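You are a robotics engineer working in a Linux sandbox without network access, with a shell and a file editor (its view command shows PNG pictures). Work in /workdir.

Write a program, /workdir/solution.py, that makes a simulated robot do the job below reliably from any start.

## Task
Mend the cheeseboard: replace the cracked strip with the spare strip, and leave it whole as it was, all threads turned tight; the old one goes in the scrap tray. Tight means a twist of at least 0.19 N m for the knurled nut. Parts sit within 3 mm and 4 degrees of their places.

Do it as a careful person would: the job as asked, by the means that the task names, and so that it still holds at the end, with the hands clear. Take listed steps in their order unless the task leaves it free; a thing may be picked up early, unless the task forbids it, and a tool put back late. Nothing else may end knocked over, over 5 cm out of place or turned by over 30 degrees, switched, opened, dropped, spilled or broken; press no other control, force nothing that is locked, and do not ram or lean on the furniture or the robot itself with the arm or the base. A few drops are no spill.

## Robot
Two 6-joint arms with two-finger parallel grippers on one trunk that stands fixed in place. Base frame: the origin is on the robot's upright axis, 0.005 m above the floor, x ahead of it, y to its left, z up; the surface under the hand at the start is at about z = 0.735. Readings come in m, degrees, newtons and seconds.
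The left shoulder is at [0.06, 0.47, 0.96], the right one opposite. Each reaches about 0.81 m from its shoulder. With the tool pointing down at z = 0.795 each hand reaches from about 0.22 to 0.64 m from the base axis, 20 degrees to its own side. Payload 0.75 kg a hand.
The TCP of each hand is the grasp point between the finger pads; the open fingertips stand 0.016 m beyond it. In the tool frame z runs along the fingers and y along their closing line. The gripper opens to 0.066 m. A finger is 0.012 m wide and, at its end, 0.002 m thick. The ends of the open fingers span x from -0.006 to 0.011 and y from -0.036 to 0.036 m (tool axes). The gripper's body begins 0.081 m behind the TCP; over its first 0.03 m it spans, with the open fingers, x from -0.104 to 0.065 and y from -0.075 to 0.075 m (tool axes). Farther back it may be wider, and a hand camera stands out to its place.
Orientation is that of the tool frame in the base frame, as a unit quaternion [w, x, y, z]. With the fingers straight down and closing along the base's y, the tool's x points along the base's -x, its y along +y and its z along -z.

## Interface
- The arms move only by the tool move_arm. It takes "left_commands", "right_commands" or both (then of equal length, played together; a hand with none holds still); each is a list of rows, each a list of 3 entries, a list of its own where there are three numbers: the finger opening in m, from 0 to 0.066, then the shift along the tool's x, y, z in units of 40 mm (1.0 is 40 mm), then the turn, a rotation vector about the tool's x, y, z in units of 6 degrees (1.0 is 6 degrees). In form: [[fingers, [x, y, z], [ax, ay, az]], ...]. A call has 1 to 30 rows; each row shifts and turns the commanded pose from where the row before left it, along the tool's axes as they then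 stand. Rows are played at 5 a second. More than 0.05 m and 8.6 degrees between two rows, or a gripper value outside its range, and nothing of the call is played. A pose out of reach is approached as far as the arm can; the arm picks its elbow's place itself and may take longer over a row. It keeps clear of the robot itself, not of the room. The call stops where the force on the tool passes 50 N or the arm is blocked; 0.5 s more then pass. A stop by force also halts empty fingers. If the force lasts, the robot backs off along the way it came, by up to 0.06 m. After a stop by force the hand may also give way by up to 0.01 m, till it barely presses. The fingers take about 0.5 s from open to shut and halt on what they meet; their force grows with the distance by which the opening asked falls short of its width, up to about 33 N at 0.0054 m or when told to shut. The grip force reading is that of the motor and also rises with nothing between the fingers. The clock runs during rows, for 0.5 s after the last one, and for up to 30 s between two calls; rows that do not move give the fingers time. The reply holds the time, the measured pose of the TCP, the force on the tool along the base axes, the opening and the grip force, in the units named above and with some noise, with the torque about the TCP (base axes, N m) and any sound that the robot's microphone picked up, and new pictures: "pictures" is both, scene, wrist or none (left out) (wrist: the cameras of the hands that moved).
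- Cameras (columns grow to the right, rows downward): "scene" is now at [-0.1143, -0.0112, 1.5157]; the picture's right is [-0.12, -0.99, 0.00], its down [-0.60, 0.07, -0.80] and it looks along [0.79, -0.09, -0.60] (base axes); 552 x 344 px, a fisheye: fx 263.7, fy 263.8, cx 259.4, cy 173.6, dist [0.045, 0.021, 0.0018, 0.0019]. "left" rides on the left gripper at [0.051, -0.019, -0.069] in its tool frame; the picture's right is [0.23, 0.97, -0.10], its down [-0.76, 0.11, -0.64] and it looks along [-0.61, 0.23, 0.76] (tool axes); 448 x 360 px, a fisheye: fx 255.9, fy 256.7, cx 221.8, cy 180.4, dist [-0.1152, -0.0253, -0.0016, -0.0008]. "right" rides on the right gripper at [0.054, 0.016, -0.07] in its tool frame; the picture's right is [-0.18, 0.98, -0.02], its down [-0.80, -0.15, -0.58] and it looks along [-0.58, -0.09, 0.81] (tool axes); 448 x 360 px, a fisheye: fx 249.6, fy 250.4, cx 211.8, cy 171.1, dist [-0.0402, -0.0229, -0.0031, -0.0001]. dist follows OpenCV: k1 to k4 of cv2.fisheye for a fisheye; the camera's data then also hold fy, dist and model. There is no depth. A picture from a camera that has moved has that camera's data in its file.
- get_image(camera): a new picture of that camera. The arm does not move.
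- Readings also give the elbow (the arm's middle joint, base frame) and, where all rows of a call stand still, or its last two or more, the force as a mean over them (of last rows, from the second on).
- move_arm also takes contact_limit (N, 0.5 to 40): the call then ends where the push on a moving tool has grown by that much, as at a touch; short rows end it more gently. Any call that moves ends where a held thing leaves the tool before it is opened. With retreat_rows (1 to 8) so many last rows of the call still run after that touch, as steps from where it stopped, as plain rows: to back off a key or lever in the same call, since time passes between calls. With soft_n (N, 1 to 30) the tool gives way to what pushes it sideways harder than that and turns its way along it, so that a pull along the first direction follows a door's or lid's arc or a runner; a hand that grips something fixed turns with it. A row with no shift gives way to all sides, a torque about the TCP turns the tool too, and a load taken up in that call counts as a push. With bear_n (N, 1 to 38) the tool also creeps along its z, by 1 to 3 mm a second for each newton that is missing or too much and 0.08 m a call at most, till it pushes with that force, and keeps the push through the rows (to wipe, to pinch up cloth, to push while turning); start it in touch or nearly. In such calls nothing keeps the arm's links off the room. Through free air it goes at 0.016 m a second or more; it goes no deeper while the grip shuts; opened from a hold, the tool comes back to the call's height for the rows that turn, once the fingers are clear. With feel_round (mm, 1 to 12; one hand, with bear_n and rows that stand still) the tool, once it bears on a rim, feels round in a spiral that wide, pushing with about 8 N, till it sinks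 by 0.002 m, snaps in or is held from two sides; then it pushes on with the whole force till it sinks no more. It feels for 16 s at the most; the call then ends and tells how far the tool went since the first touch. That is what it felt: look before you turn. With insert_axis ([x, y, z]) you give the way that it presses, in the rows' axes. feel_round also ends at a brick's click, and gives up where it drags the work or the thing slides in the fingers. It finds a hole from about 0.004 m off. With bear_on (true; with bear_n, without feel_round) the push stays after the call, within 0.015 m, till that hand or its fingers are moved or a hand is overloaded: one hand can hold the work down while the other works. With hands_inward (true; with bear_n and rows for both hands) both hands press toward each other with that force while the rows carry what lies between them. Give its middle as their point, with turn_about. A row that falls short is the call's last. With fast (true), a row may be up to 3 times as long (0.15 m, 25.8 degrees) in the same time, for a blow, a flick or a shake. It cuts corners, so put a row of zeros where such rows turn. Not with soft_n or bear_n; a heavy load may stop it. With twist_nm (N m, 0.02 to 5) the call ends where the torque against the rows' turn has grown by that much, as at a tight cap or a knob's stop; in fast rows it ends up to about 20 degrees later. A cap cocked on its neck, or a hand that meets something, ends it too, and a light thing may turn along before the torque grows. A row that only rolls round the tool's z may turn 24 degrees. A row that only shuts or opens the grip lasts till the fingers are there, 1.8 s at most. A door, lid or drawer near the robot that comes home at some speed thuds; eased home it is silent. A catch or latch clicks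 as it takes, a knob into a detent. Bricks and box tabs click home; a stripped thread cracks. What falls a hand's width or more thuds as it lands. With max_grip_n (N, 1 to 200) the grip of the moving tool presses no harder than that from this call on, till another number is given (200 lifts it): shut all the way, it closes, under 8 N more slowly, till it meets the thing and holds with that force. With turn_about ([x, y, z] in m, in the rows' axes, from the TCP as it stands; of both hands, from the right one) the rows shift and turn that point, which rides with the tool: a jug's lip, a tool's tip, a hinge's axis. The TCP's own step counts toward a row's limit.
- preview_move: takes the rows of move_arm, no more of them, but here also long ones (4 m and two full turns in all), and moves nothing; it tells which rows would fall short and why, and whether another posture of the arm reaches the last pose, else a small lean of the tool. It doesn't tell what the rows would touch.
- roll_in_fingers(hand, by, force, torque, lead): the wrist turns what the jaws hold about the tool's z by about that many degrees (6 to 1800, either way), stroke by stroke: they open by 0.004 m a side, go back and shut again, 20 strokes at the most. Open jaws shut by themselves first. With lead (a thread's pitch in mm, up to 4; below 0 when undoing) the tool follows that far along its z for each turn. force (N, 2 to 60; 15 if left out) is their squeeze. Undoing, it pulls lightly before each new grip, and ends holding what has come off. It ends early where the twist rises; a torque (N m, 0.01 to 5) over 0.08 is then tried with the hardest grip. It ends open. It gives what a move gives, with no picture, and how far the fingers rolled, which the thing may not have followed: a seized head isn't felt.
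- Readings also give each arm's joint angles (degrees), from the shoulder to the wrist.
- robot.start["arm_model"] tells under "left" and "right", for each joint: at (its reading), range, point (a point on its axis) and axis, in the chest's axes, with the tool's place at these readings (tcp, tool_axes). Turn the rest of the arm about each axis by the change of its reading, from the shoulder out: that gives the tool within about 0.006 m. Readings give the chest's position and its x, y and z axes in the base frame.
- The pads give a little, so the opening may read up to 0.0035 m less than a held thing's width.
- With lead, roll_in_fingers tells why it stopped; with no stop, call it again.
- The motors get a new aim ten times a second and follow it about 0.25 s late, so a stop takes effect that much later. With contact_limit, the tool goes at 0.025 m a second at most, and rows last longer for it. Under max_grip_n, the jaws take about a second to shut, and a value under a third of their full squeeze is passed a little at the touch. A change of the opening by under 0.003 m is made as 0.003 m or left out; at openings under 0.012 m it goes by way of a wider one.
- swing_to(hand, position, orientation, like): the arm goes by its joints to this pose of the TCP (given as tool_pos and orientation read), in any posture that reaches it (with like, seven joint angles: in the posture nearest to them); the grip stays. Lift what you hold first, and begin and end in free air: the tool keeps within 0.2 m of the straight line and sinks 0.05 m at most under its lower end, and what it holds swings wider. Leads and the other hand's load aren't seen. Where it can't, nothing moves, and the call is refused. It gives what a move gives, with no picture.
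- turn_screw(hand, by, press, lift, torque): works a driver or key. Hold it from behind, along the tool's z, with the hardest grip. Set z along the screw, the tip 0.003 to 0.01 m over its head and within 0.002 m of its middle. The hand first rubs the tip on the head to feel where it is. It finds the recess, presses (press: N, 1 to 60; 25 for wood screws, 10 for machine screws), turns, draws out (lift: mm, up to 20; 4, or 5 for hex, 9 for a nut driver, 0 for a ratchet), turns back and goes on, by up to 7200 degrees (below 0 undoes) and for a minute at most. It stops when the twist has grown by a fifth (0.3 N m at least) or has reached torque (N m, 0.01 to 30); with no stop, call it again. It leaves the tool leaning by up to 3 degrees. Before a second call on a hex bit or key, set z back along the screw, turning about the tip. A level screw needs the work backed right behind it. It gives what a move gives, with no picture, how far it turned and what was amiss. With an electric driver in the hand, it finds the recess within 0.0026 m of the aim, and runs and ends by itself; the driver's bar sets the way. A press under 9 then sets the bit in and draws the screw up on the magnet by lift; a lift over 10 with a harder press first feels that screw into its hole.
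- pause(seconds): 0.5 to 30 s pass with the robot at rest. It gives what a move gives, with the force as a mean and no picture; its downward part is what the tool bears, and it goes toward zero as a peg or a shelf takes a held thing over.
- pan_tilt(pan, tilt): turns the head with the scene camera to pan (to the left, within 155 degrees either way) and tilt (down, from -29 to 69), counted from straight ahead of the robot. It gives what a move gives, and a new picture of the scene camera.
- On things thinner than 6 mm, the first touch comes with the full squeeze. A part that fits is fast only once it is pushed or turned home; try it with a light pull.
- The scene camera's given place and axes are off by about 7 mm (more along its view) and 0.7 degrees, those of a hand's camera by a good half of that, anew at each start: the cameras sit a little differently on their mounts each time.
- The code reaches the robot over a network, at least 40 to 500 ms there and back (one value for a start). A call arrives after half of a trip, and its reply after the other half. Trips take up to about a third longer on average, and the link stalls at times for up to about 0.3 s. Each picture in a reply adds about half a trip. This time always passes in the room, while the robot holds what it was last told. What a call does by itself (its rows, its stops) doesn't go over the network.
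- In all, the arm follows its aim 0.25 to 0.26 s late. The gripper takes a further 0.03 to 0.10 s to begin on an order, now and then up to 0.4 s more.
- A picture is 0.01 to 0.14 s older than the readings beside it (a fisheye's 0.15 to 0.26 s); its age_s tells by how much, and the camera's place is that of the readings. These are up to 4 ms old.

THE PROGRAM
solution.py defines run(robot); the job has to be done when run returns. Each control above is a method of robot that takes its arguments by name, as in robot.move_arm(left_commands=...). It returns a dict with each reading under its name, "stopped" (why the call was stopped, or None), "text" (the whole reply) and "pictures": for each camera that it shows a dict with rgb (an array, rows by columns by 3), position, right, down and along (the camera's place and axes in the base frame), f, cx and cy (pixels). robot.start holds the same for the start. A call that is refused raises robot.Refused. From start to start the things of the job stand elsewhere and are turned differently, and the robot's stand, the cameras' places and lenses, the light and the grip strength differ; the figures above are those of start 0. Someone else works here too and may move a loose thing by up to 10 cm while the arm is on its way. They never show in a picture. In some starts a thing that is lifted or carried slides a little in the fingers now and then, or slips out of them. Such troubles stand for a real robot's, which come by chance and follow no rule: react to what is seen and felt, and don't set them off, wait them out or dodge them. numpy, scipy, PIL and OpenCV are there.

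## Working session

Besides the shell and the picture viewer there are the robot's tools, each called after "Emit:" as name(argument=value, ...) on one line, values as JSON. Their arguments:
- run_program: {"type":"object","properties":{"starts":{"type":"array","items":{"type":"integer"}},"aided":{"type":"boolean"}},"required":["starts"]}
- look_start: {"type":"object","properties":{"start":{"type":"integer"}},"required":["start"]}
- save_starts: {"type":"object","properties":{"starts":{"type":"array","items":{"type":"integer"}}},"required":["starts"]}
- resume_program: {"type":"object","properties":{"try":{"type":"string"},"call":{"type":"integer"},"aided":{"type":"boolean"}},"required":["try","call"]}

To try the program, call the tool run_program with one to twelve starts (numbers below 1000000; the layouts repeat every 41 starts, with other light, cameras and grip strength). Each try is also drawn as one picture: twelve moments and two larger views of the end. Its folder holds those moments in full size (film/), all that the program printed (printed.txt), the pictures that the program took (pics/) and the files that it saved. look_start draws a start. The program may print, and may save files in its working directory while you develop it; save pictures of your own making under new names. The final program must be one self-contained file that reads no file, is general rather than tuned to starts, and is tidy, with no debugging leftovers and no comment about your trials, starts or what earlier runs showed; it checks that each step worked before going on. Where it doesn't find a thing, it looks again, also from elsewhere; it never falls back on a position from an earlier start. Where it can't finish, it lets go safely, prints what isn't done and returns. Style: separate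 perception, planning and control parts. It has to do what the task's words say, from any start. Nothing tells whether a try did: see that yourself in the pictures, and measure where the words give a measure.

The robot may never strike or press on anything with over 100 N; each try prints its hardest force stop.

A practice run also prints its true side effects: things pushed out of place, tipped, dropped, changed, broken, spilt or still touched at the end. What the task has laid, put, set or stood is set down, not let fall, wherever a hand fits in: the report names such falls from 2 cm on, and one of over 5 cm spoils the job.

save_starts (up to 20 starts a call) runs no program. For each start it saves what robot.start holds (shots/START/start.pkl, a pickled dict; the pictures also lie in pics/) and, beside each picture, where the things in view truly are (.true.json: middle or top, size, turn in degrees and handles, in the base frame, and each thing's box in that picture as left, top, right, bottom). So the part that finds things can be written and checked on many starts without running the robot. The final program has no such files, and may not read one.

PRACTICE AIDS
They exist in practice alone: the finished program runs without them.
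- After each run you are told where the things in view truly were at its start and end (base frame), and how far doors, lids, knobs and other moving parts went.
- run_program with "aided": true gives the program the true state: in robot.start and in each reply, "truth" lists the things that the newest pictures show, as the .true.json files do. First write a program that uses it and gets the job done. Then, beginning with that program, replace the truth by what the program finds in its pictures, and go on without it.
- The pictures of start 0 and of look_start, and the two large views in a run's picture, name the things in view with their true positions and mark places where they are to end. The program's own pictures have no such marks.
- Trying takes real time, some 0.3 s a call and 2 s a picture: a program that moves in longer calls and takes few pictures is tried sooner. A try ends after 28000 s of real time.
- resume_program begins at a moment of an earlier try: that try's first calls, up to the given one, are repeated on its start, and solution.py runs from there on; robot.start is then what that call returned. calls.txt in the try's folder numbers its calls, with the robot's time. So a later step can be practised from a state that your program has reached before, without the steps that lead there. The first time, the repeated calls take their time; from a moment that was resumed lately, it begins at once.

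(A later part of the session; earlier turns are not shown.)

```bash
cd /workdir; cat src/e_job.py
```

```text
from d_ctl import *


class Hand(Arm):
    """An arm that looks, picks parts up and sets them down."""

    held, face, calibrated = None, 0, False

    @property
    def hold(self):
        """The tool's pose in the frame of the held part."""
        return inverse(self.world.pose(self.held)) @ self.pose

    def picture(self):
        self.play([self.command], pictures="wrist")
        self.check_grip()
        picture = Picture(self.side, self.reply["pictures"][self.side])
        if not self.calibrated:
            self.world.fit_fingers(picture)
            self.calibrated = True
        return picture

    def look(self, targets=None, jogged=True):
        if jogged:
            self.world.jog_board()
        self.world.take_in(self.picture(), self.held, targets)

    def check_grip(self):
        if self.held and self.opening < 14 * MM:
            name, self.held = self.held, None
            self.world.drop(name)
            raise Trouble(f"the {name} slipped out")

    def expect(self, fine, what):
        self.check_grip()
        if not fine:
            raise Trouble(f"the {self.side} hand was stopped in its {what}")

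    def travel(self, goal):
        self.anchor()
        self.expect(self.move(*plan_way(self.world, self.side, goal, self.held)), "travel")

    def rest(self):
        if apart(self.pose, rest_pose(self.side))[0] > 0.04:
            self.travel(rest_pose(self.side))

    def lift(self, height):
        self.expect(self.move(raised(self.world, self.side, self.pose, height), step=0.008, learn=0), "lift")

    def approach(self, goal, *targets):
        """Go to a pose, and see from there that things are still in their places."""
        self.travel(goal)
        self.look(targets)

    def settle(self, goal, within):
        """Come down onto a pose, again and again until the hand is true enough."""
        for _ in range(4):
            self.expect(not self.is_held_up, "way down")
            miss = (self.pose - goal)[:3, 3]
            if np.linalg.norm(miss[:2]) < within and abs(miss[2]) < 1.5 * MM:
                return
            self.hop(goal, 0.7)

    def shut_on(self, name):
        opening, grip = self.fingers, inverse(self.world.pose(name)) @ self.pose
        self.grip(0.0)
        if not -4.5 * MM < self.opening - width_in(name, grip) * self.world.scale < (8 if leans(name, grip) else 2) * MM:
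            self.grip(opening)
            raise Trouble(f"the fingers did not shut on the {name}")

    def take_over(self, name):
        """Note that a part now rides between the fingers, which have centred and straightened it unless they lean."""
        self.held, self.face = name, self.world.face(name)
        middle = shift(z=-HEIGHT[name] * self.world.scale / 2)
        local = inverse(self.pose) @ self.world.pose(name) @ middle
        sd = spread(1.5, 1, 3, 1)
        if not leans(name, inverse(local)):
            local[1, 3], sd = 0, spread(0.3, 0.3, 0.7, 0.5)
        if not name.endswith("nut"):
            local[:3, :3] = rot(np.cross(local[:3, 0], unit(local[:3, 0] * (1, 0, 1)))) @ local[:3, :3]
        elif not self.face:
            local = local @ turn(z=heading(inverse(local)))
        self.world.put(name, self.side, local @ inverse(middle), sd)
        self.world.upset.discard(name)

    def pick_up(self, name, grips, face):
        """Take a part that stands free by one of these grips, with which it can be set down on that face."""
        world = self.world
        grip = plan_grip(world, self.side, name, grips)
        self.fingers = opening_for(name, grip)
        for height in (75 * MM, 35 * MM):
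            self.approach(shift(z=height) @ world.pose(name) @ grip, name)
        goal = world.pose(name) @ grip
        try:
            self.expect(self.move(shift(z=25 * MM) @ goal, goal, step=0.008), "way down")
            self.settle(goal, 1.5 * MM)
            self.look([])
            self.shut_on(name)
        except Trouble:
            world.miss(name)
            raise
        self.take_over(name)
        self.face = face
        self.lift(15 * MM)
        self.look()

    def pick_up_anyhow(self, name):
        self.pick_up(name, [plan_free_grip(self.world, self.side, name)], self.world.face(name))

    def lower(self, gap):
        """Let the held part down until it bears on something about that far below."""
        start = self.pose[2, 3]
        self.expect(self.move(shift(z=-gap) @ self.pose, step=0.004, learn=0), "way down")
        for extra in np.arange(1, 7) * 2.5 * MM:
            before = self.pose[2, 3]
            self.expect(self.slide((0, 0, -2.5 * MM)), "way down")
            if before - self.pose[2, 3] < 1 * MM and self.pose[2, 3] - (start - gap - extra) > 2.5 * MM:
                break
        self.slide((0, 0, 2.5 * MM))

    def release(self):
        self.grip(opening_for(self.held, self.hold))
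        name, self.held = self.held, None
        return name

    def set_down(self, rest, *targets):
        """Set the held part down in a resting pose."""
        world = self.world
        self.approach(shift(z=60 * MM) @ rest @ self.hold, *targets)
        self.expect(self.move(*(shift(z=z * MM) @ rest @ self.hold for z in (50, 10)), step=0.008), "way down")
        self.lower(world.pose(self.held)[2, 3] - rest[2, 3])
        name = self.release()
        world.lay(name, *world.place(name), spread(1, 0.7, 0.3, 0.7))
        self.lift((140 if self.face == ON_END else 55) * MM)
        self.look()

    def back_off(self):
        """After trouble, rise clear of the work."""
        if not self.held:
            self.grip(max(self.fingers, OPEN))
        near = np.linalg.norm((self.pose - self.world.pose("board"))[:2, 3]) < 0.15
        clear = self.world["bench"][0] + (ROD_TOP * self.world.scale + HEIGHT.get(self.held, 0) + 0.02 if near else 0.1)
        if self.pose[2, 3] < clear:
            self.lift(clear - self.pose[2, 3])


class Fitter(Hand):
    """A hand that takes the board apart and puts it together."""

    def outward(self, distance):
        """A level shift away from the shoulder.

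        Friction on the rods bends the soft arm outward in a push and inward in a pull,
        so a strip that is led on the other side of its bores cannot wedge itself.
        """
        return shift(*unit((self.pose[:3, 3] - self.links.shoulder)[:2]) * distance)

    def pull_off(self, name):
        """Take the top strip and draw it off the rods."""
        world, free = self.world, self.world.overlap(name) + 15 * MM
        self.fingers = OPEN
        [grip] = fitting_grips(world, name)
        self.approach(shift(z=free) @ world.pose(name) @ grip, "cradle")
        self.expect(self.move(*(shift(z=z) @ world.pose(name) @ grip for z in (free - 10 * MM, 0)), step=0.01), "way down")
        self.look()
        goal = world.pose(name) @ grip
        self.settle(goal, 1 * MM)
        self.shut_on(name)
        self.take_over(name)
        self.expect(self.move(shift(z=free) @ self.outward(0.5 * MM) @ goal, step=0.005, learn=0), "lift")
        self.look()

    def aim(self, goal_of, within):
        """Bring the held part over a pose, looking at both before each correction."""
        bores = [(x, 0, -HEIGHT[self.held]) for x in ((0,) if self.held.endswith("nut") else (-ROD_X, ROD_X))]
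        for k in range(6):
            self.hop(goal_of() @ self.hold, 0.7 if k < 2 else 0.4)
            self.look(jogged=False)
            miss = apply(self.world.pose(self.held), bores) - apply(goal_of(), bores)
            self.note("aim", miss.ravel() / MM)
            if np.linalg.norm(miss[:, :2], axis=1).max() < within * (1 + 0.15 * k) and miss[:, 2].min() > -2 * MM:
                return

    def enter_rods(self):
        """Get both bores of the held strip over the rods, after a look from aside, where it doesn't hide them."""
        world, name = self.world, self.held
        free = world.overlap(name)
        for x, y in np.array([(0, 0), (0, 0), (-1.7, 0), (1.7, 0), (0, 1.7), (0, -1.7)]) * MM:
            self.approach(world.seat(name) @ shift(30 * MM, -40 * MM, free + 18 * MM) @ self.hold, "cradle")
            self.expect(self.move(world.seat(name) @ shift(z=free + 15 * MM) @ self.hold), "approach")
            self.aim(lambda: world.seat(name) @ shift(x, y, free + 3 * MM), 0.6 * MM)
            gap = world.off_seat(name)[2] - free
            self.slide(*[(0, 0, -z) for z in np.linspace(0, gap + 6 * MM, 6)[1:]])
            self.look()
            tops = apply(inverse(world.seat(name)) @ world.pose(name), [(-ROD_X, 0, 0), (ROD_X, 0, 0)])
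            self.note("depths", (free - tops[:, 2]) / MM)
            if tops[:, 2].max() < free - 3 * MM:
                return
        raise Trouble(f"the {name} does not go onto the rods")

    def slide_home(self):
        """Lead the held strip down the rods and leave it in its seat."""
        world, name = self.world, self.held
        inward = [0.6, 1.5, 0, 2.5, -1, 3.5]
        while (rise := self.rise_of(name)) > 11 * MM:
            if not inward:
                raise Trouble(f"the {name} jams on the rods")
            goal = shift(z=rise - 10 * MM) @ self.outward(-inward[0] * MM) @ world.seat(name) @ self.hold
            self.expect(self.move(goal, step=0.004, learn=0), "way down")
            self.note("down", world.off_seat(name) / MM)
            if self.rise_of(name) > rise - 3 * MM:
                del inward[0]
                self.lift(4 * MM)
                self.anchor()
                self.look()
            elif self.rise_of(name) <= 11 * MM:
                self.look()
        self.lower(rise)
        world.put_on_rods(self.release())
        self.lift(world.overlap(name))
        self.look()

    def rise_of(self, name):
        return self.world.off_seat(name)[2]

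    def sweep(self, strokes, azimuth, above=0.0, **options):
        """Swing the hand round a nut to an azimuth, following the thread if the fingers are shut."""
        world, start, rise = self.world, strokes.azimuth_of(self.pose), self.rise_of(strokes.name) + above
        lead = 0 if self.fingers else PITCH * world.scale / (2 * np.pi)
        fast = strokes.tilt > -10 * DEG and not options and abs(azimuth - start) > 60 * DEG
        azimuths = np.linspace(start, azimuth, 2 + int(abs(azimuth - start) / ((15 if fast else 7.5) * DEG)))
        azimuths = np.r_[azimuths[1:-1], azimuth + np.array([0.5, 0.15, 0]) * (azimuths[-2] - azimuth)]
        path = [world.joints_for(self.side, strokes.tool(a, rise + lead * (a - start))) for a in azimuths]
        done = self.track(path, 0 if lead else 0.7, **({"fast": True} if fast else options))
        if lead:
            world.put_on_rods(strokes.name, rise + lead * (strokes.azimuth_of(self.pose) - start))
        return done

    def come_to_nut(self, strokes, azimuth):
        self.fingers = OPEN
        self.approach(strokes.tool(azimuth, 28 * MM), "cradle")
        goal = strokes.tool(azimuth, self.rise_of(strokes.name))
        self.expect(self.move(shift(z=18 * MM) @ goal, goal, step=0.008), "way down")

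    def grip_nut(self, strokes, azimuth):
        """Take a new grip on a nut that is between the fingers."""
        self.grip(OPEN)
        self.anchor()
        self.expect(self.sweep(strokes, azimuth, 5 * MM), "swing")
        self.look()
        self.settle(strokes.tool(azimuth, self.rise_of(strokes.name)), 1.5 * MM)
        self.shut_on(strokes.name)

    def comes_off(self, name):
        """Pull lightly on a held nut, and see whether it leaves the rod or the board comes along."""
        start, rise = self.pose, self.rise_of(name)
        self.move(raised(self.world, self.side, start, 8 * MM), step=0.003, learn=0)
        for _ in range(10):
            lifted = self.pose[2, 3] - start[2, 3]
            if lifted > 3 * MM:
                seen = self.world.rise_under_pull(self.picture(), name)
                self.note("pull", _, "rise", rise / MM, "seen", seen / MM, "hand", lifted / MM)
                if seen > max(self.world.overlap(name) + 1.5 * MM, rise + 4 * MM):
                    return True
                if seen - rise < min(3 * MM, lifted - 2.5 * MM) or lifted > 12 * MM:
                    break
            self.expect(self.slide((0, 0, 3 * MM)), "pull")
        self.move(start, step=0.003, learn=0)
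        return False

    def unscrew(self, strokes):
        """Turn a nut off its rod, and end holding it."""
        world, name = self.world, strokes.name
        self.come_to_nut(strokes, strokes.first)
        turns = (THREAD - self.rise_of(name) / world.scale) / PITCH
        for _ in range(int(11 * 2 * np.pi / strokes.span)):
            self.grip_nut(strokes, strokes.first)
            self.expect(self.sweep(strokes, strokes.last), "turn")
            turns -= strokes.span / (2 * np.pi)
            if turns < 0:
                self.take_over(name)
                if self.comes_off(name):
                    self.lift(8 * MM)
                    return
                turns = 0.7
                self.leave_on_rod()
        raise Trouble(f"the {name} does not come off")

    def leave_on_rod(self):
        self.world.put_on_rods(self.held, self.rise_of(self.held))
        self.held = None

    def start_thread(self, strokes):
        """Set the held nut on its rod and turn it until the thread has caught."""
        world, name = self.world, self.held
        free, pressed = world.overlap(name), 3.5 * MM

        def over(azimuth, rise):
            return world.seat(name) @ shift(z=rise) @ turn(z=azimuth - heading(self.hold))

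        def swing(azimuths, rise, learn):
            self.expect(self.move(*(over(azimuth, rise) @ self.hold for azimuth in azimuths), learn=learn), "turn")

        azimuths = np.linspace(strokes.first, strokes.last, 2 + int(strokes.span / (23 * DEG)))
        self.approach(over(strokes.last, free + 15 * MM) @ self.hold, "cradle")
        for ahead in np.array([0, 0, -2, 2]) * MM:
            along_view = shift(*unit(self.hold[:2, 0]) * ahead)
            self.aim(lambda: over(strokes.last, free + 2.5 * MM) @ along_view, 0.5 * MM)
            self.slide(*[(0, 0, -z) for z in np.linspace(0, self.rise_of(name) - pressed, 6)[1:]])
            swing(azimuths[-2::-1], pressed, 0)
            self.look()
            self.note("turned", self.rise_of(name) / MM)
            if not self.comes_off(name):
                self.leave_on_rod()
                return
            swing(azimuths, free + 12 * MM, 0.7)
        raise Trouble(f"the {name} does not catch the thread")

    def twist(self, name):
        """The torque against tightening, about the axis of a nut."""
        lever = self.pose[:3, 3] - self.world.pose(name)[:3, 3]
        return self.reply[self.side + "_ft_torque"][2] + np.cross(lever, self.reply[self.side + "_wrist_force"])[2]

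    def draw_tight(self, strokes):
        """Turn a seated nut on in small steps; give the highest twist beyond the arm's own friction."""
        start = strokes.middle + 20 * DEG
        self.grip_nut(strokes, start)
        self.grip(OPEN)
        for azimuth in (start + 12 * DEG, start):
            self.sweep(strokes, azimuth)
        idle, highest = self.twist(strokes.name), 0.0
        self.shut_on(strokes.name)
        for count in range(1, 9):
            if not self.sweep(strokes, start - 6 * DEG * count):
                break
            highest = max(highest, self.twist(strokes.name) - idle)
            self.note("tight", idle, self.twist(strokes.name) - idle)
            if count >= 3 and highest > 1.7 * TIGHT:
                break
        return highest

    def screw_down(self, strokes):
        """Run a nut that is between the fingers down its rod and tighten it."""
        name, tries = strokes.name, 0
        for _ in range(int(10 * 2 * np.pi / strokes.span)):
            self.grip_nut(strokes, strokes.last)
            if self.sweep(strokes, strokes.first, twist_nm=0.14):
                continue
            twist, tries = self.draw_tight(strokes), tries + 1
            self.grip(OPEN)
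            self.look()
            self.note("seated", self.rise_of(name) / MM)
            if twist > TIGHT * (1.3 if tries < 4 else 1) and self.rise_of(name) < 2.5 * MM:
                self.lift(25 * MM)
                return twist
            if tries == 5:
                break
        raise Trouble(f"the {name} does not get tight")

    def back_off(self):
        """After trouble, a held nut that is on its rod stays there."""
        if self.held and self.held.endswith("nut") and self.world.is_on_rods(self.held, -2 * MM):
            self.leave_on_rod()
        super().back_off()


# ======================================================================================
# The job
# ======================================================================================

class Job:
    """The steps of the repair. Each one goes on from whatever state it finds, so it can be repeated."""

    # The rounds of a search: where the head looks, if at all, and how well a picture has to bear a thing out.
    ROUNDS = (None, 0.48), ((10, 50), 0.43), ((28, 58), 0.39), ((-12, 44), 0.35)
    TRIES = 8

    def __init__(self, robot):
        self.robot, self.world = robot, World(robot.start)
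        self.left, self.right = Fitter(robot, self.world, "left"), Hand(robot, self.world, "right")
        self.unplaced = set(self.world.lost)

    def use(self, hand):
        """Get the other hand out of the way."""
        (self.right if hand is self.left else self.left).rest()
        return hand

    def seek(self, hand, name, needed=World.SURE):
        """Look at a thing from well above; if it is lost, from several sides of where it should be."""
        if not self.use(hand).held:
            hand.fingers = WIDE_OPEN
        for view in plan_views(self.world, hand.side, self.world.middle(name)):
            if name not in self.world.lost:
                return hand.approach(view, name)
            hand.travel(view)
            if self.world.search(hand.picture(), name, needed):
                return

    def examine(self, name):
        """Look closely at a part that may have toppled; tell whether it is there."""
        world, left, sights = self.world, self.use(self.left), []
        left.fingers = WIDE_OPEN
        for view in plan_near_views(world, name):
            if possible(plan_way, world, "left", view, None):
                left.travel(view)
                picture = left.picture()
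                sights.append((left.reply, picture))
        return not sights or world.tell_face(name, sights)

    def find_lost(self):
        world = self.world
        world.mistaken.clear()
        for view, needed in self.ROUNDS:
            if view and world.lost:
                self.use(self.left).rest()
                reply = self.robot.pan_tilt(pan=view[0], tilt=view[1])
                self.unplaced -= world.spot(Picture("scene", reply["pictures"]["scene"]), needed)
            before = world.fork()
            for name in list(world.things):
                if name in world.lost and not self.unplaced & {name, "cradle"}:
                    self.seek(self.right if world.middle(name)[1] < -0.08 else self.left, name, needed)
            for name in world.loose_parts():
                if world.needs_close_look(name) and not self.left.held and not self.examine(name):
                    world.lose(name, before)
        if world.lost:
            raise Trouble("cannot find the " + ", ".join(sorted(world.lost)))

    def survey(self, name):
        """See the board from several sides, which also shows how the arms and their cameras truly sit."""
        self.seek(self.right, name)
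        for aside in (0, 30):
            self.use(self.left).approach(plan_close_view(self.world, aside), name)

    def park(self):
        world, left = self.world, self.left
        left.set_down(plan_parking(world, left.held, left.hold, left.face))

    def take_off(self, name):
        left = self.use(self.left)
        if self.world.is_fitted(name) and name.endswith("nut"):
            left.unscrew(Strokes(self.world, name))
        elif self.world.is_fitted(name):
            left.pull_off(name)
        for _ in range(4):
            if left.held == name:
                return
            if left.held:
                self.park()
            self.make_room(name)
        raise Trouble(f"the {name} cannot be taken")

    def set_aside(self, name):
        self.take_off(name)
        self.park()

    def in_tray(self, name):
        world = self.world
        corners = apply(inverse(world.pose("tray")) @ world.pose(name), part_points(world, name))
        return world.things[name].parent == "bench" and np.all(np.abs(corners[:, :2]) < np.array(TRAY_HALF) * world.scale)

    def into_tray(self, hand):
        return plan_scrap(self.world, hand.side, hand.held, hand.hold, hand.face)

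    def scrap(self, name):
        """Bring a strip to the tray; where the left hand cannot reach that, by way of the bench and the right hand."""
        world, left, right = self.world, self.left, self.right
        if world.is_fitted(name) or not (right.held or self.in_tray(name) or possible(plan_free_grip, world, "right", name)):
            self.take_off(name)
        if left.held and possible(self.into_tray, left):
            left.set_down(self.into_tray(left), "tray")
        elif left.held:
            left.set_down(plan_relay(world, name, left.hold, left.face))
        if not right.held and not self.in_tray(name):
            self.use(right).pick_up_anyhow(name)
        if right.held:
            right.set_down(self.into_tray(right), "tray")
        if not self.in_tray(name):
            raise Trouble(f"the {name} is not in the tray")

    def fetch(self, name):
        """Take a part with the grip that fitting it needs, if need be after making room or righting it."""
        world, left = self.world, self.left
        for _ in range(12):
            if left.held:
                self.park()
            face = world.face(name)
            grips = [righting_grip(name, face, world.scale)] if face else fitting_grips(world, name)
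            if not possible(plan_grip, world, "left", name, grips):
                self.make_room(name)
                continue
            left.pick_up(name, grips, face and righted(name, face))
            if not face:
                return
        raise Trouble(f"the {name} cannot be taken")

    def make_room(self, name):
        """Take up a part that lies badly or, if it is hemmed in, the neighbour that is most in the hand's way."""
        world = self.world
        grips = free_grips(world, "left", name, world.face(name))
        hand = apply(world.pose(name) @ grips[0], hand_points(opening_for(name, grips[0])))
        gaps = {other: clearance(hand, [box_of(world, other)]) for other in world.loose_parts()}
        gaps[name] = -1 if possible(plan_grip, world, "left", name, grips) else 5 * MM
        for other in sorted(gaps, key=gaps.get):
            if gaps[other] < 30 * MM and possible(plan_removal, world, other):
                return self.use(self.left).pick_up_anyhow(other)
        raise Trouble(f"the {name} is hemmed in or out of reach")

    def fit_strip(self, name):
        left = self.use(self.left)
        if not self.world.is_fitted(name):
            self.fetch(name)
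            left.enter_rods()
            left.slide_home()

    def fit_nut(self, name):
        left, strokes = self.use(self.left), Strokes(self.world, name)
        if self.world.is_fitted(name):
            left.come_to_nut(strokes, strokes.last)
        else:
            self.fetch(name)
            left.start_thread(strokes)
        print(f"The {name} is tight, at {left.screw_down(strokes):.2f} N m.")

    def inspect(self, name):
        """See that the scrapped strip lies in the tray and every other part sits in its place."""
        world, left = self.world, self.left
        self.seek(self.right, "tray")
        if not self.in_tray(name):
            self.scrap(name)
        self.use(left).approach(plan_close_view(world, 0), "cradle")
        for part in SEAT.keys() - {name}:
            if not world.is_fitted(part) or np.linalg.norm(world.off_seat(part)) > 3 * MM:
                raise Trouble(f"the {part} is not in its place")

    def steps(self):
        nuts = "near nut", "far nut"
        return ([(self.survey, "cradle")]
                + [(self.set_aside, name) for name in (*nuts, "handle", "maple")]
                + [(self.scrap, "cracked")]
                + [(self.fit_strip, name) for name in ("spare", "maple", "handle")]
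                + [(self.fit_nut, name) for name in nuts]
                + [(self.inspect, "cracked")])

    def attempt(self, step, name):
        """Do a step. After trouble, get clear and try again, now and then from the resting pose."""
        self.world.trusted.clear()
        for count in range(1, self.TRIES + 1):
            try:
                if count > 1:
                    self.left.back_off()
                    self.right.back_off()
                if count % 3 == 0:
                    self.use(self.left).rest()
                self.find_lost()
                return step(name)
            except (Trouble, self.robot.Refused) as trouble:
                if count == self.TRIES:
                    raise Trouble(trouble) from trouble
                print(f"Trying again, as {trouble}.")

    def withdraw(self):
        """Set down whatever the hands still hold, and take them clear of the work."""
        for hand in sorted((self.left, self.right), key=lambda hand: hand.pose[2, 3]):
            try:
                hand.back_off()
                if hand.held:
                    self.park() if hand is self.left else hand.set_down(self.into_tray(hand), "tray")
                hand.rest()
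            except (Trouble, self.robot.Refused) as trouble:
                print(f"The {hand.side} hand could not withdraw, as {trouble}.")


def run(robot):
    job = Job(robot)
    steps = job.steps()
    try:
        while steps:
            job.attempt(*steps[0])
            del steps[0]
        print("The board is mended and the cracked strip is in the tray.")
    except Trouble as trouble:
        undone = ", ".join(f"{step.__name__.replace('_', ' ')} ({name})" for step, name in steps)
        print(f"Stopped, as {trouble}. Not done: {undone}.")
    job.withdraw()
```

```bash
cd /workdir; cat src/c_plan.py src/d_ctl.py
```

```text
from b_see import *


# ======================================================================================
# Planning
# ======================================================================================

PINCH = np.array([5.5, 0, 15]) * MM
DEPTH = {"cracked": 13 * MM, "spare": 13 * MM, "maple": 13 * MM, "handle": 10 * MM,
         "near nut": 7.5 * MM, "far nut": 7.5 * MM}
OPEN, WIDE_OPEN = 40 * MM, 64 * MM
DETOURS = np.array([0, 8, 20, 45, 90, 150]) * MM
PEDESTAL = np.array([(-0.1, -0.08, -0.2), (0.12, 0.08, 0.04)])
RAILS = np.array([(-125, -28, 0), (125, 28, 33)]) * MM
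SIGN = {"left": 1, "right": -1}


def possible(plan, *arguments):
    try:
        plan(*arguments)
    except Trouble:
        return False
    return True


def grip_pose(azimuth, tilt, depth):
    """The tool's pose in the frame of a part. A positive tilt has the camera on top."""
    return shift(z=-depth) @ turn(z=azimuth) @ turn(y=-tilt) @ turn(x=np.pi) @ shift(*-PINCH)


def width_in(name, grip):
    """A part's size along the closing line of a grip."""
    return size_of(name)[np.abs(grip[:3, 1]).argmax()]


def leans(name, grip):
    """Whether a grip's closing line is not square to the sides of a strip."""
    return not name.endswith("nut") and np.abs(grip[:3, 1]).max() < np.cos(7 * DEG)


def opening_for(name, grip):
    return max(OPEN, width_in(name, grip) + 15 * MM)


def rest_pose(side):
    """Where a hand waits, out of the other one's way and of the head's view."""
    return shift(0.28, 0.3 * SIGN[side], 1.1) @ grip_pose(-135 * DEG * SIGN[side], 0, 0)


def reaches(world, side, tool, rise, ease=1.0):
    """Whether the arm has this pose, and the one above it, well within its range."""
    links = world.links[side]
    return all(np.all(links.leeway(world.joints_for(side, shift(z=z) @ tool)) > ease * links.EASE) for z in (0, rise))


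def raised(world, side, tool, height):
    """A pose that much higher, drawn in toward the shoulder as far as elbow and wrist demand."""
    inward = unit((world.links[side].shoulder - tool[:3, 3])[:2])
    for distance in np.linspace(0, height, 20):
        goal = shift(*inward * distance, height) @ tool
        q = world.joints_for(side, goal)
        if q[2] > 10 * DEG and q[4] < 123 * DEG:
            break
    return goal


def fitting_grips(world, name):
    """The most upright grips with which the left hand can take a part along the rods, its body between them."""
    if name.endswith("nut"):
        tilt = Strokes(world, name).tilt
        return [grip_pose(azimuth * DEG, tilt, DEPTH[name]) for azimuth in range(0, 360, 15)]
    for ease, steepest in ((1.0, 16), (0.3, 28)):
        for tilt in range(12, steepest + 1, 2):
            grip = shift(x=2 * (tilt - 10) * MM) @ grip_pose(0, tilt * DEG, DEPTH[name])
            if reaches(world, "left", world.seat(name) @ grip, world.overlap(name) + 20 * MM, ease):
                return [grip]
    raise Trouble(f"the seat of the {name} is out of reach")


class Strokes:
    """How the left hand turns a nut: its tilt, and the azimuths between which it can sweep."""

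    def __init__(self, world, name):
        self.world, self.name, plans = world, name, []
        for tilt in np.arange(0, -49, -8) * DEG:
            first, before = None, None
            for azimuth in np.arange(-360, 361, 6) * DEG:
                tool = world.seat(name) @ grip_pose(azimuth, tilt, DEPTH[name])
                q = world.joints_for("left", tool)
                if not reaches(world, "left", tool, 25 * MM):
                    first = None
                elif first is None or np.abs(q - before).max() > 30 * DEG:
                    first = azimuth
                elif azimuth - first > 50 * DEG:
                    plans.append((min(azimuth - first, 240 * DEG) * (1 + 0.6 * tilt), azimuth - first, tilt, first))
                before = q
        if not plans:
            raise Trouble(f"the {name} is out of reach")
        _, self.span, self.tilt, self.first = max(plans)
        self.middle, self.last = self.first + self.span / 2, self.first + self.span

    def tool(self, azimuth, rise):
        return self.world.seat(self.name) @ shift(z=rise) @ grip_pose(azimuth, self.tilt, DEPTH[self.name])

    def azimuth_of(self, tool):
        return self.middle + wrap(heading(inverse(self.world.seat(self.name)) @ tool) - self.middle)


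@functools.cache
def hand_points(opening):
    """Points on the open fingers, the camera and the gripper's body."""
    share = np.linspace(0, 1, 7)[:, None, None]
    fingers = [(c[2] * share + c[3:6] * (1 - share)).reshape(-1, 3) for c in finger_corners(opening)]
    boxes = (((-45, -75, -111), (65, 75, -81)), ((35, -32, -81), (67, 32, -55)), ((-104, -25, -135), (-60, 25, -92)))
    return np.vstack(fingers + [Block(np.array(a) * MM, np.array(b) * MM, 15 * MM).lines[:, :3] for a, b in boxes])


def part_points(world, name):
    return Block(*bounds_of(name), 10 * MM).lines[:, :3] * world.scale


def box_of(world, name):
    """A box round a thing, as the way into its frame and two corners."""
    return (inverse(world.pose(name)), *bounds_of(name) * world.scale)


def obstacles(world, but):
    """Boxes round the things, the bench and the robot's own body."""
    boxes = [box_of(world, name) for name in world.things if name not in but]
    boxes.append((inverse(world.pose("cradle")), *RAILS * world.scale))
    pedestals = [(shift(*-links.shoulder), *PEDESTAL) for links in world.links.values()]
    bench = [] if "bench" in but else [(inverse(world.pose("bench")), (-2, -2, -1), (2, 2, 0))]
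    return boxes + pedestals + bench + [(np.eye(4), OWN_BASE.low, OWN_BASE.high + 12 * MM)]


def clearance(points, boxes):
    gaps = []
    for back, low, high in boxes:
        local = apply(back, points)
        gaps.append(np.linalg.norm(local - np.clip(local, low, high), axis=1).min())
    return min(gaps)


def plan_line(world, side, start, goals, step=0.025):
    """Joint readings along straight lines through the goals, easing in at the end."""
    links, path = world.links[side], [world.joints_for(side, start)]
    for goal in goals:
        first, last = path[-1], world.joints_for(side, goal)
        distance, angle = apart(start, goal)[0], np.abs(last - first).max()
        count = int(max(distance / step, angle / (8 * DEG))) + 1
        shares = list(np.arange(1, count + 1) / count)
        if goal is goals[-1] and (distance / count > 5 * MM or angle / count > 3 * DEG):
            shares[-1:] = [1 - 0.45 / count, 1 - 0.15 / count, 1]
        for share in shares:
            T = world.tool_at(side, first + share * (last - first))
            T[:3, 3] = start[:3, 3] + share * (goal[:3, 3] - start[:3, 3])
            path.append(world.joints_for(side, T))
        start = goal
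    leeway = links.leeway(np.array(path))
    if np.any(leeway < np.minimum(0, leeway[0] - DEG)) or np.abs(np.diff(path, axis=0)).max() > 45 * DEG:
        raise Trouble(f"the {side} arm cannot follow a path")
    return path[1:]


def plan_way(world, side, goal, held):
    """The lowest way up, across and down that keeps the hand and its load clear of everything."""
    start, points, boxes = world.pose(side), hand_points(OPEN), obstacles(world, (held,))
    if held:
        points = np.vstack([points, apply(inverse(start) @ world.pose(held), part_points(world, held))])
    level = max(start[2, 3], goal[2, 3])
    ups, overs = ([raised(world, side, T, z - T[2, 3]) for z in np.unique([T[2, 3], *(level + DETOURS)])]
                  for T in (start, goal))
    routes = [route for up, over in sorted(itertools.product(ups, overs), key=lambda e: e[0][2, 3] + e[1][2, 3])
              for route in ([up, over], [up, pose(up, (up[0, 3], *over[1:3, 3])), over])]
    best, way = 0.5, None
    for route in routes:
        try:
            tools = [world.tool_at(side, q) for q in plan_line(world, side, route[0], route[1:])]
        except Trouble:
            continue
        goals = [T for T in route if min(apart(T, start)[0], apart(T, goal)[0]) > MM] + [goal]
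        ease = min(clearance(apply(T, points), boxes)
                   / min(20 * MM, *(10 * MM + 0.1 * np.linalg.norm((T - end)[:3, 3]) for end in (start, goal)))
                   for T in tools)
        if ease > best and possible(plan_line, world, side, start, goals):
            best, way = ease, goals
        if best >= 1:
            break
    if way is None:
        raise Trouble(f"the {side} hand has no clear way")
    return way


def roomiest(world, name, options, ground, enough):
    """Of some resting poses, each with the arms and grips that it has to suit, the first that has the most room."""
    boxes = obstacles(world, (name, ground, "bench"))
    load = [] if world.things[name].parent == "bench" else [part_points(world, name)]

    def room(option):
        rest, grips = option
        points = np.vstack(load + [apply(grip, hand_points(opening_for(name, grip))) for _, grip in grips])
        return min(clearance(apply(rest, points), boxes), enough)

    def feasible(side, tool, ease):
        elbow, wrist, _ = world.links[side].frames(world.joints_for(side, tool))
        forearm = np.linspace(elbow[:3, 3], wrist[:3, 3], 20)
        return reaches(world, side, tool, 75 * MM, ease) and clearance(forearm, boxes) > 45 * MM

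    rooms = sorted(zip(map(room, options), options), key=lambda entry: -entry[0])
    for ease, (gap, (rest, grips)) in itertools.product((1.0, 0.4) if ground == "tray" else (1.0,), rooms):
        if gap > 4 * MM and all(feasible(side, rest @ grip, ease) for side, grip in grips):
            return rest, grips
    raise Trouble(f"there is no room for the {name}")


def bench_rests(world, name, face):
    """Resting poses on the bench in front of the cradle."""
    return [world.pose("cradle") @ shift(x * MM, y * MM) @ turn(z=yaw * DEG) @ lying(name, face, world.scale)
            for yaw in (0, -10, 10) for x in range(-50, 300, 20) for y in range(-90, -156 + 2 * abs(yaw), -5)]


def plan_parking(world, name, grip, face):
    """Where a held part can wait: on the mat or, failing that, on the bench."""
    mat, scale, grips = world.pose("mat"), world.scale, [("left", grip)]
    if face:
        grips.append(("left", righting_grip(name, face, scale)))
    elif not name.endswith("nut"):
        grips.append(("left", *fitting_grips(world, name)))
    if face and size_of(name, face)[0] < LENGTH / 2:
        places = itertools.product((0, -50, 50, -100, 100), range(100, -101, -25), range(0, 360, 30))
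    elif name.endswith("nut"):
        places = [(x, y, yaw) for x in (-115, 115, -80, 80) for y in range(25, -116, -14) for yaw in range(0, 360, 30)]
    else:
        places = [(x, y, 0) for y in (*range(40, -121, -5), 45, 50, 55) for x in (0, 25, -25, 45, -45)]
    rests = [mat @ shift(x * MM * scale, y * MM * scale, MAT_TOP * scale) @ turn(z=yaw * DEG) @ lying(name, face, scale)
             for x, y, yaw in places]
    try:
        return roomiest(world, name, [(rest, grips) for rest in rests], "mat", (16 if name.endswith("nut") else 28) * MM)[0]
    except Trouble:
        return roomiest(world, name, [(rest, grips) for rest in bench_rests(world, name, face)], None, 16 * MM)[0]


def plan_relay(world, name, grip, face):
    """Where on the bench the left hand can leave a strip for the right hand."""
    grips = [("left", grip), ("right", free_grips(world, "right", name, face)[0])]
    rests = [rest for rest in bench_rests(world, name, face) if abs(rest[1, 3]) < 0.15]
    rests.sort(key=lambda rest: abs(rest[1, 3]) // 0.04)
    return roomiest(world, name, [(rest, grips) for rest in rests], None, 20 * MM)[0]


def plan_scrap(world, side, name, grip, face):
    """How a held strip goes into the tray."""
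    floor = world.pose("tray") @ shift(z=LEVEL["tray"] * world.scale)
    rests = [floor @ shift(x * MM, y * MM) @ turn(z=yaw) @ lying(name, face, world.scale)
             for y in (0, 12, -12) for x in (0, 8, -8) for yaw in (0, np.pi)]
    rests.sort(key=lambda rest: apart(rest, world.pose(name))[1].round(2))
    return roomiest(world, name, [(rest, [(side, grip)]) for rest in rests], "tray", 10 * MM)[0]


def free_grips(world, side, name, face, lean=0, depth=None):
    """Grips from above on a part that rests on some face, the best first."""
    top = inverse(lying(name, face, world.scale)) @ shift(z=size_of(name, face)[2] * world.scale)
    if name.endswith("nut"):
        return [top @ grip_pose(azimuth * DEG, tilt * DEG, NUT_RADIUS if face % 2 else DEPTH[name])
                for tilt in (0, 20, -20, 40) for azimuth in range(0, 360, 180 if face % 2 else 15)]
    line = top @ shift(z=-(depth or DEPTH[name])) @ turn(x=lean * DEG)
    return [line @ turn(z=azimuth) @ shift(x=along * MM) @ grip_pose(0, tilt * DEG, 0)
            for along in (-12, 20, -45, 45) for azimuth in (0, np.pi)[::SIGN[side]] for tilt in (25, 10, 40, -10, -30)]


def righted(name, face):
    """The face on which a toppled part has to rest next. A strip is righted by way of its end."""
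    if name.endswith("nut"):
        return int(face == 2)
    return 0 if face == ON_END else ON_END


def righting_grip(name, face, scale):
    """A slanting grip that suits a toppled part both as it rests now and as it has to rest next."""
    up, back = (FACES[k][2, :3] for k in sorted((face, righted(name, face))))
    if name.endswith("nut"):
        point = np.array([0, 0, -5 * MM])
    else:
        point = bounds_of(name).mean(0) + up * (size_of(name) / 2 - 9 * MM)
    return pose(np.c_[-back, np.cross(back, up), up], point * scale) @ grip_pose(0, 42 * DEG, 0) @ shift(z=3 * MM)


def plan_grip(world, side, name, grips):
    """Of some grips on a part that stands free, the first that has room."""
    rest = world.pose(name)
    if name.endswith("nut"):
        level = [grip for grip in grips if abs((rest @ grip)[2, 1]) < np.sin(15 * DEG)]
        grips = sorted(level, key=lambda grip: np.abs(world.joints_for(side, rest @ grip)[[3, 5]]).sum())
    ground = world.ground(world.middle(name) - 30 * MM * rest[:3, :3] @ FACES[world.face(name)][2, :3])
    _, [(_, grip)] = roomiest(world, name, [(rest, [(side, grip)]) for grip in grips], ground, 16 * MM)
    return grip


def plan_free_grip(world, side, name):
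    """Any grip on a part that stands free: next to other things, a shallow one or one that leans away from them."""
    for lean, depth in ((0, None), (12, None), (-12, None), (0, 7 * MM), (24, None), (-24, None)):
        with contextlib.suppress(Trouble):
            return plan_grip(world, side, name, free_grips(world, side, name, world.face(name), lean, depth))
    raise Trouble(f"the {name} is hemmed in or out of reach")


def plan_removal(world, name):
    """Where the left hand can bring a part that stands free."""
    return plan_parking(world, name, plan_free_grip(world, "left", name), world.face(name))


def plan_views(world, side, point):
    """Poses from which a hand's camera looks down on a point, each from another side."""
    boxes, hand, home = obstacles(world, world.group(side)), hand_points(WIDE_OPEN), rest_pose(side)[:2, 3]
    for azimuth, tilt, height in ((-95, 22, 0.29), (-170, 0, 0.2), (-130, 15, 0.29), (-225, -10, 0.29)):
        aslant = turn(z=SIGN[side] * azimuth * DEG) @ shift(x=height * np.tan((22 - tilt) * DEG), z=height)
        view = shift(*point[:2]) @ world.pose("bench") @ aslant @ grip_pose(0, tilt * DEG, 0)
        for share in np.arange(0, 1, 0.1):
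            tool = shift(*share * (home - view[:2, 3])) @ view
            if reaches(world, side, tool, 0) and clearance(apply(tool, hand), boxes) > 40 * MM:
                yield tool
                break


def plan_near_views(world, name):
    """Poses from which the left hand's camera sees a nut aslant or a strip from above, each from another side."""
    boxes, hand, tilts = obstacles(world, ()), hand_points(WIDE_OPEN), (-28, -15) if name.endswith("nut") else (20, 10)
    point = world.middle(name)
    screens = obstacles(world, (name, world.ground(point), "bench", "mat", "cradle"))
    for quarter in range(0, 360, 90):
        for back, tilt, azimuth in itertools.product((50, 80, 120), tilts, range(quarter, quarter + 90, 30)):
            tool = shift(*point) @ grip_pose(azimuth * DEG, tilt * DEG, 0) @ shift(z=-back * MM)
            in_sight = clearance(np.linspace((tool @ world.mount["left"])[:3, 3], point, 30), screens) > 6 * MM
            if in_sight and reaches(world, "left", tool, 0) and clearance(apply(tool, hand), boxes) > 18 * MM:
                yield tool
                break


def plan_close_view(world, aside):
    """A pose from which the left hand's camera sees the whole board from near by, up to so many degrees aside."""
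    for tilt, azimuth in itertools.product((25, 35, 45), range(aside, -1, -5)):
        view = world.seat("handle") @ shift(0, -aside * MM, (70 - 0.8 * aside) * MM) @ grip_pose(azimuth * DEG, tilt * DEG, 0)
        if reaches(world, "left", view, 0):
            return view
    raise Trouble("the board is out of reach")
from c_plan import *


# ======================================================================================
# Control
# ======================================================================================

class Arm:
    """Moves one tool to true poses, making up for the friction in each joint."""

    def __init__(self, robot, world, side):
        self.robot, self.world, self.side = robot, world, side
        self.links = world.links[side]
        self.reply = robot.start
        self.command = read_pose(robot.start, side)
        self.fingers = 0.066
        self.offset = np.zeros(6)
        self.adrift = True

    @property
    def q(self):
        return self.world.q[self.side]

    @property
    def pose(self):
        return self.world.pose(self.side)

    @property
    def opening(self):
        return self.world.opening[self.side]

    @property
    def is_held_up(self):
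        return self.reply[self.side + "_wrist_force"][2] > 14

    def lead(self, q, way):
        """How far the aim has to lead each joint to keep it moving one way."""
        loads = self.links.loads(q)
        sag = np.array([0, 0.09, 0.3, 0, 0.05, 0]) + np.array([0, 0.151, 0, 0.6, 0.54, 0]) * loads
        friction = np.array([0.17, 0.47 + 0.073 * abs(loads[1]), 0.4, 0.17, 0.25, 0.17])
        return self.offset + (way * friction - sag) * DEG

    def play(self, commands, **options):
        """Send commanded poses as rows of move_arm; tell whether they ran without a stop."""
        aims = [self.command]
        for goal in commands:
            distance, angle = apart(aims[-1], goal)
            count = int(max(distance / 0.048, angle / (8.4 * DEG)) / (3 if options.get("fast") else 1)) + 1
            aims += [between(aims[-1], goal, (k + 1) / count) for k in range(count)]
        for first in range(0, len(aims) - 1, 30):
            some = aims[first:first + 31]
            steps = [inverse(a) @ b for a, b in zip(some, some[1:])]
            rows = [[float(self.fingers), (step[:3, 3] / 0.04).round(7).tolist(),
                     (rotvec(step) / (6 * DEG)).round(7).tolist()] for step in steps]
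            self.reply = self.robot.move_arm(**{self.side + "_commands": rows}, **options)
            self.command = some[-1]
            self.world.read(self.reply)
            if self.reply["stopped"] or "out of reach" in self.reply["text"]:
                self.command, self.adrift = self.links.forward(self.q), True
            if self.reply["stopped"]:
                return False
        return True

    def anchor(self):
        """Set the commanded pose afresh. Rows only add to it, and the robot shifts it at stops and touches."""
        command = self.links.forward(np.clip(self.q + self.lead(self.q, 0), self.links.LOW, self.links.HIGH))
        x, y, z, w = Rotation.from_matrix(command[:3, :3]).as_quat().tolist()
        try:
            self.reply = self.robot.swing_to(hand=self.side, position=command[:3, 3].tolist(),
                                             orientation=[w, x, y, z], like=self.reply[self.side + "_joint angles"])
        except self.robot.Refused:
            return
        self.world.read(self.reply)
        self.command, self.adrift = command, bool(self.reply["stopped"])

    def track(self, path, learn=0.7, **options):
        """Lead the joints through a list of joint readings."""
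        if self.adrift:
            self.anchor()
        commands, aim, at, way = [], self.links.solve(self.command), self.q, np.zeros(6)
        for q in path:
            moving = np.abs(q - at) > 0.03 * DEG
            way = np.where(moving, np.sign(q - at), way)
            at = np.where(moving | (way * (q - at) > 0), q, at)
            aim = np.where(way != 0, at + self.lead(q, way), aim)
            commands.append(self.links.forward(np.clip(aim, self.links.LOW, self.links.HIGH)))
        for command in commands[::-1]:
            distance, angle = apart(command, commands[-1])
            if distance > 15 * MM or angle > 0.3 * DEG:
                break
            command[:3, :3] = commands[-1][:3, :3]
        done = self.play(commands, **options)
        if done and not self.adrift and not self.is_held_up:
            self.offset = np.clip(self.offset + learn * np.abs(way) * (at - self.q), -2.5 * DEG, 2.5 * DEG)
        return done

    def move(self, *goals, step=0.025, **options):
        return self.track(plan_line(self.world, self.side, self.pose, goals, step), **options)

    def hop(self, goal, learn):
        target, *above = (self.world.joints_for(self.side, shift(z=z * MM) @ goal) for z in (0, 12, 8, 5, 2.5))
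        way = np.where(target - above[0] > -0.05 * DEG, 1, -1)
        self.track([above[0] - 0.4 * DEG * way] * 2 + [above[0] - 0.15 * DEG * way, *above, target], learn)

    def slide(self, *steps, **options):
        return self.play([shift(*step) @ self.command for step in steps], **options)

    def grip(self, opening, **options):
        self.fingers = opening
        self.play([self.command], **options)
```

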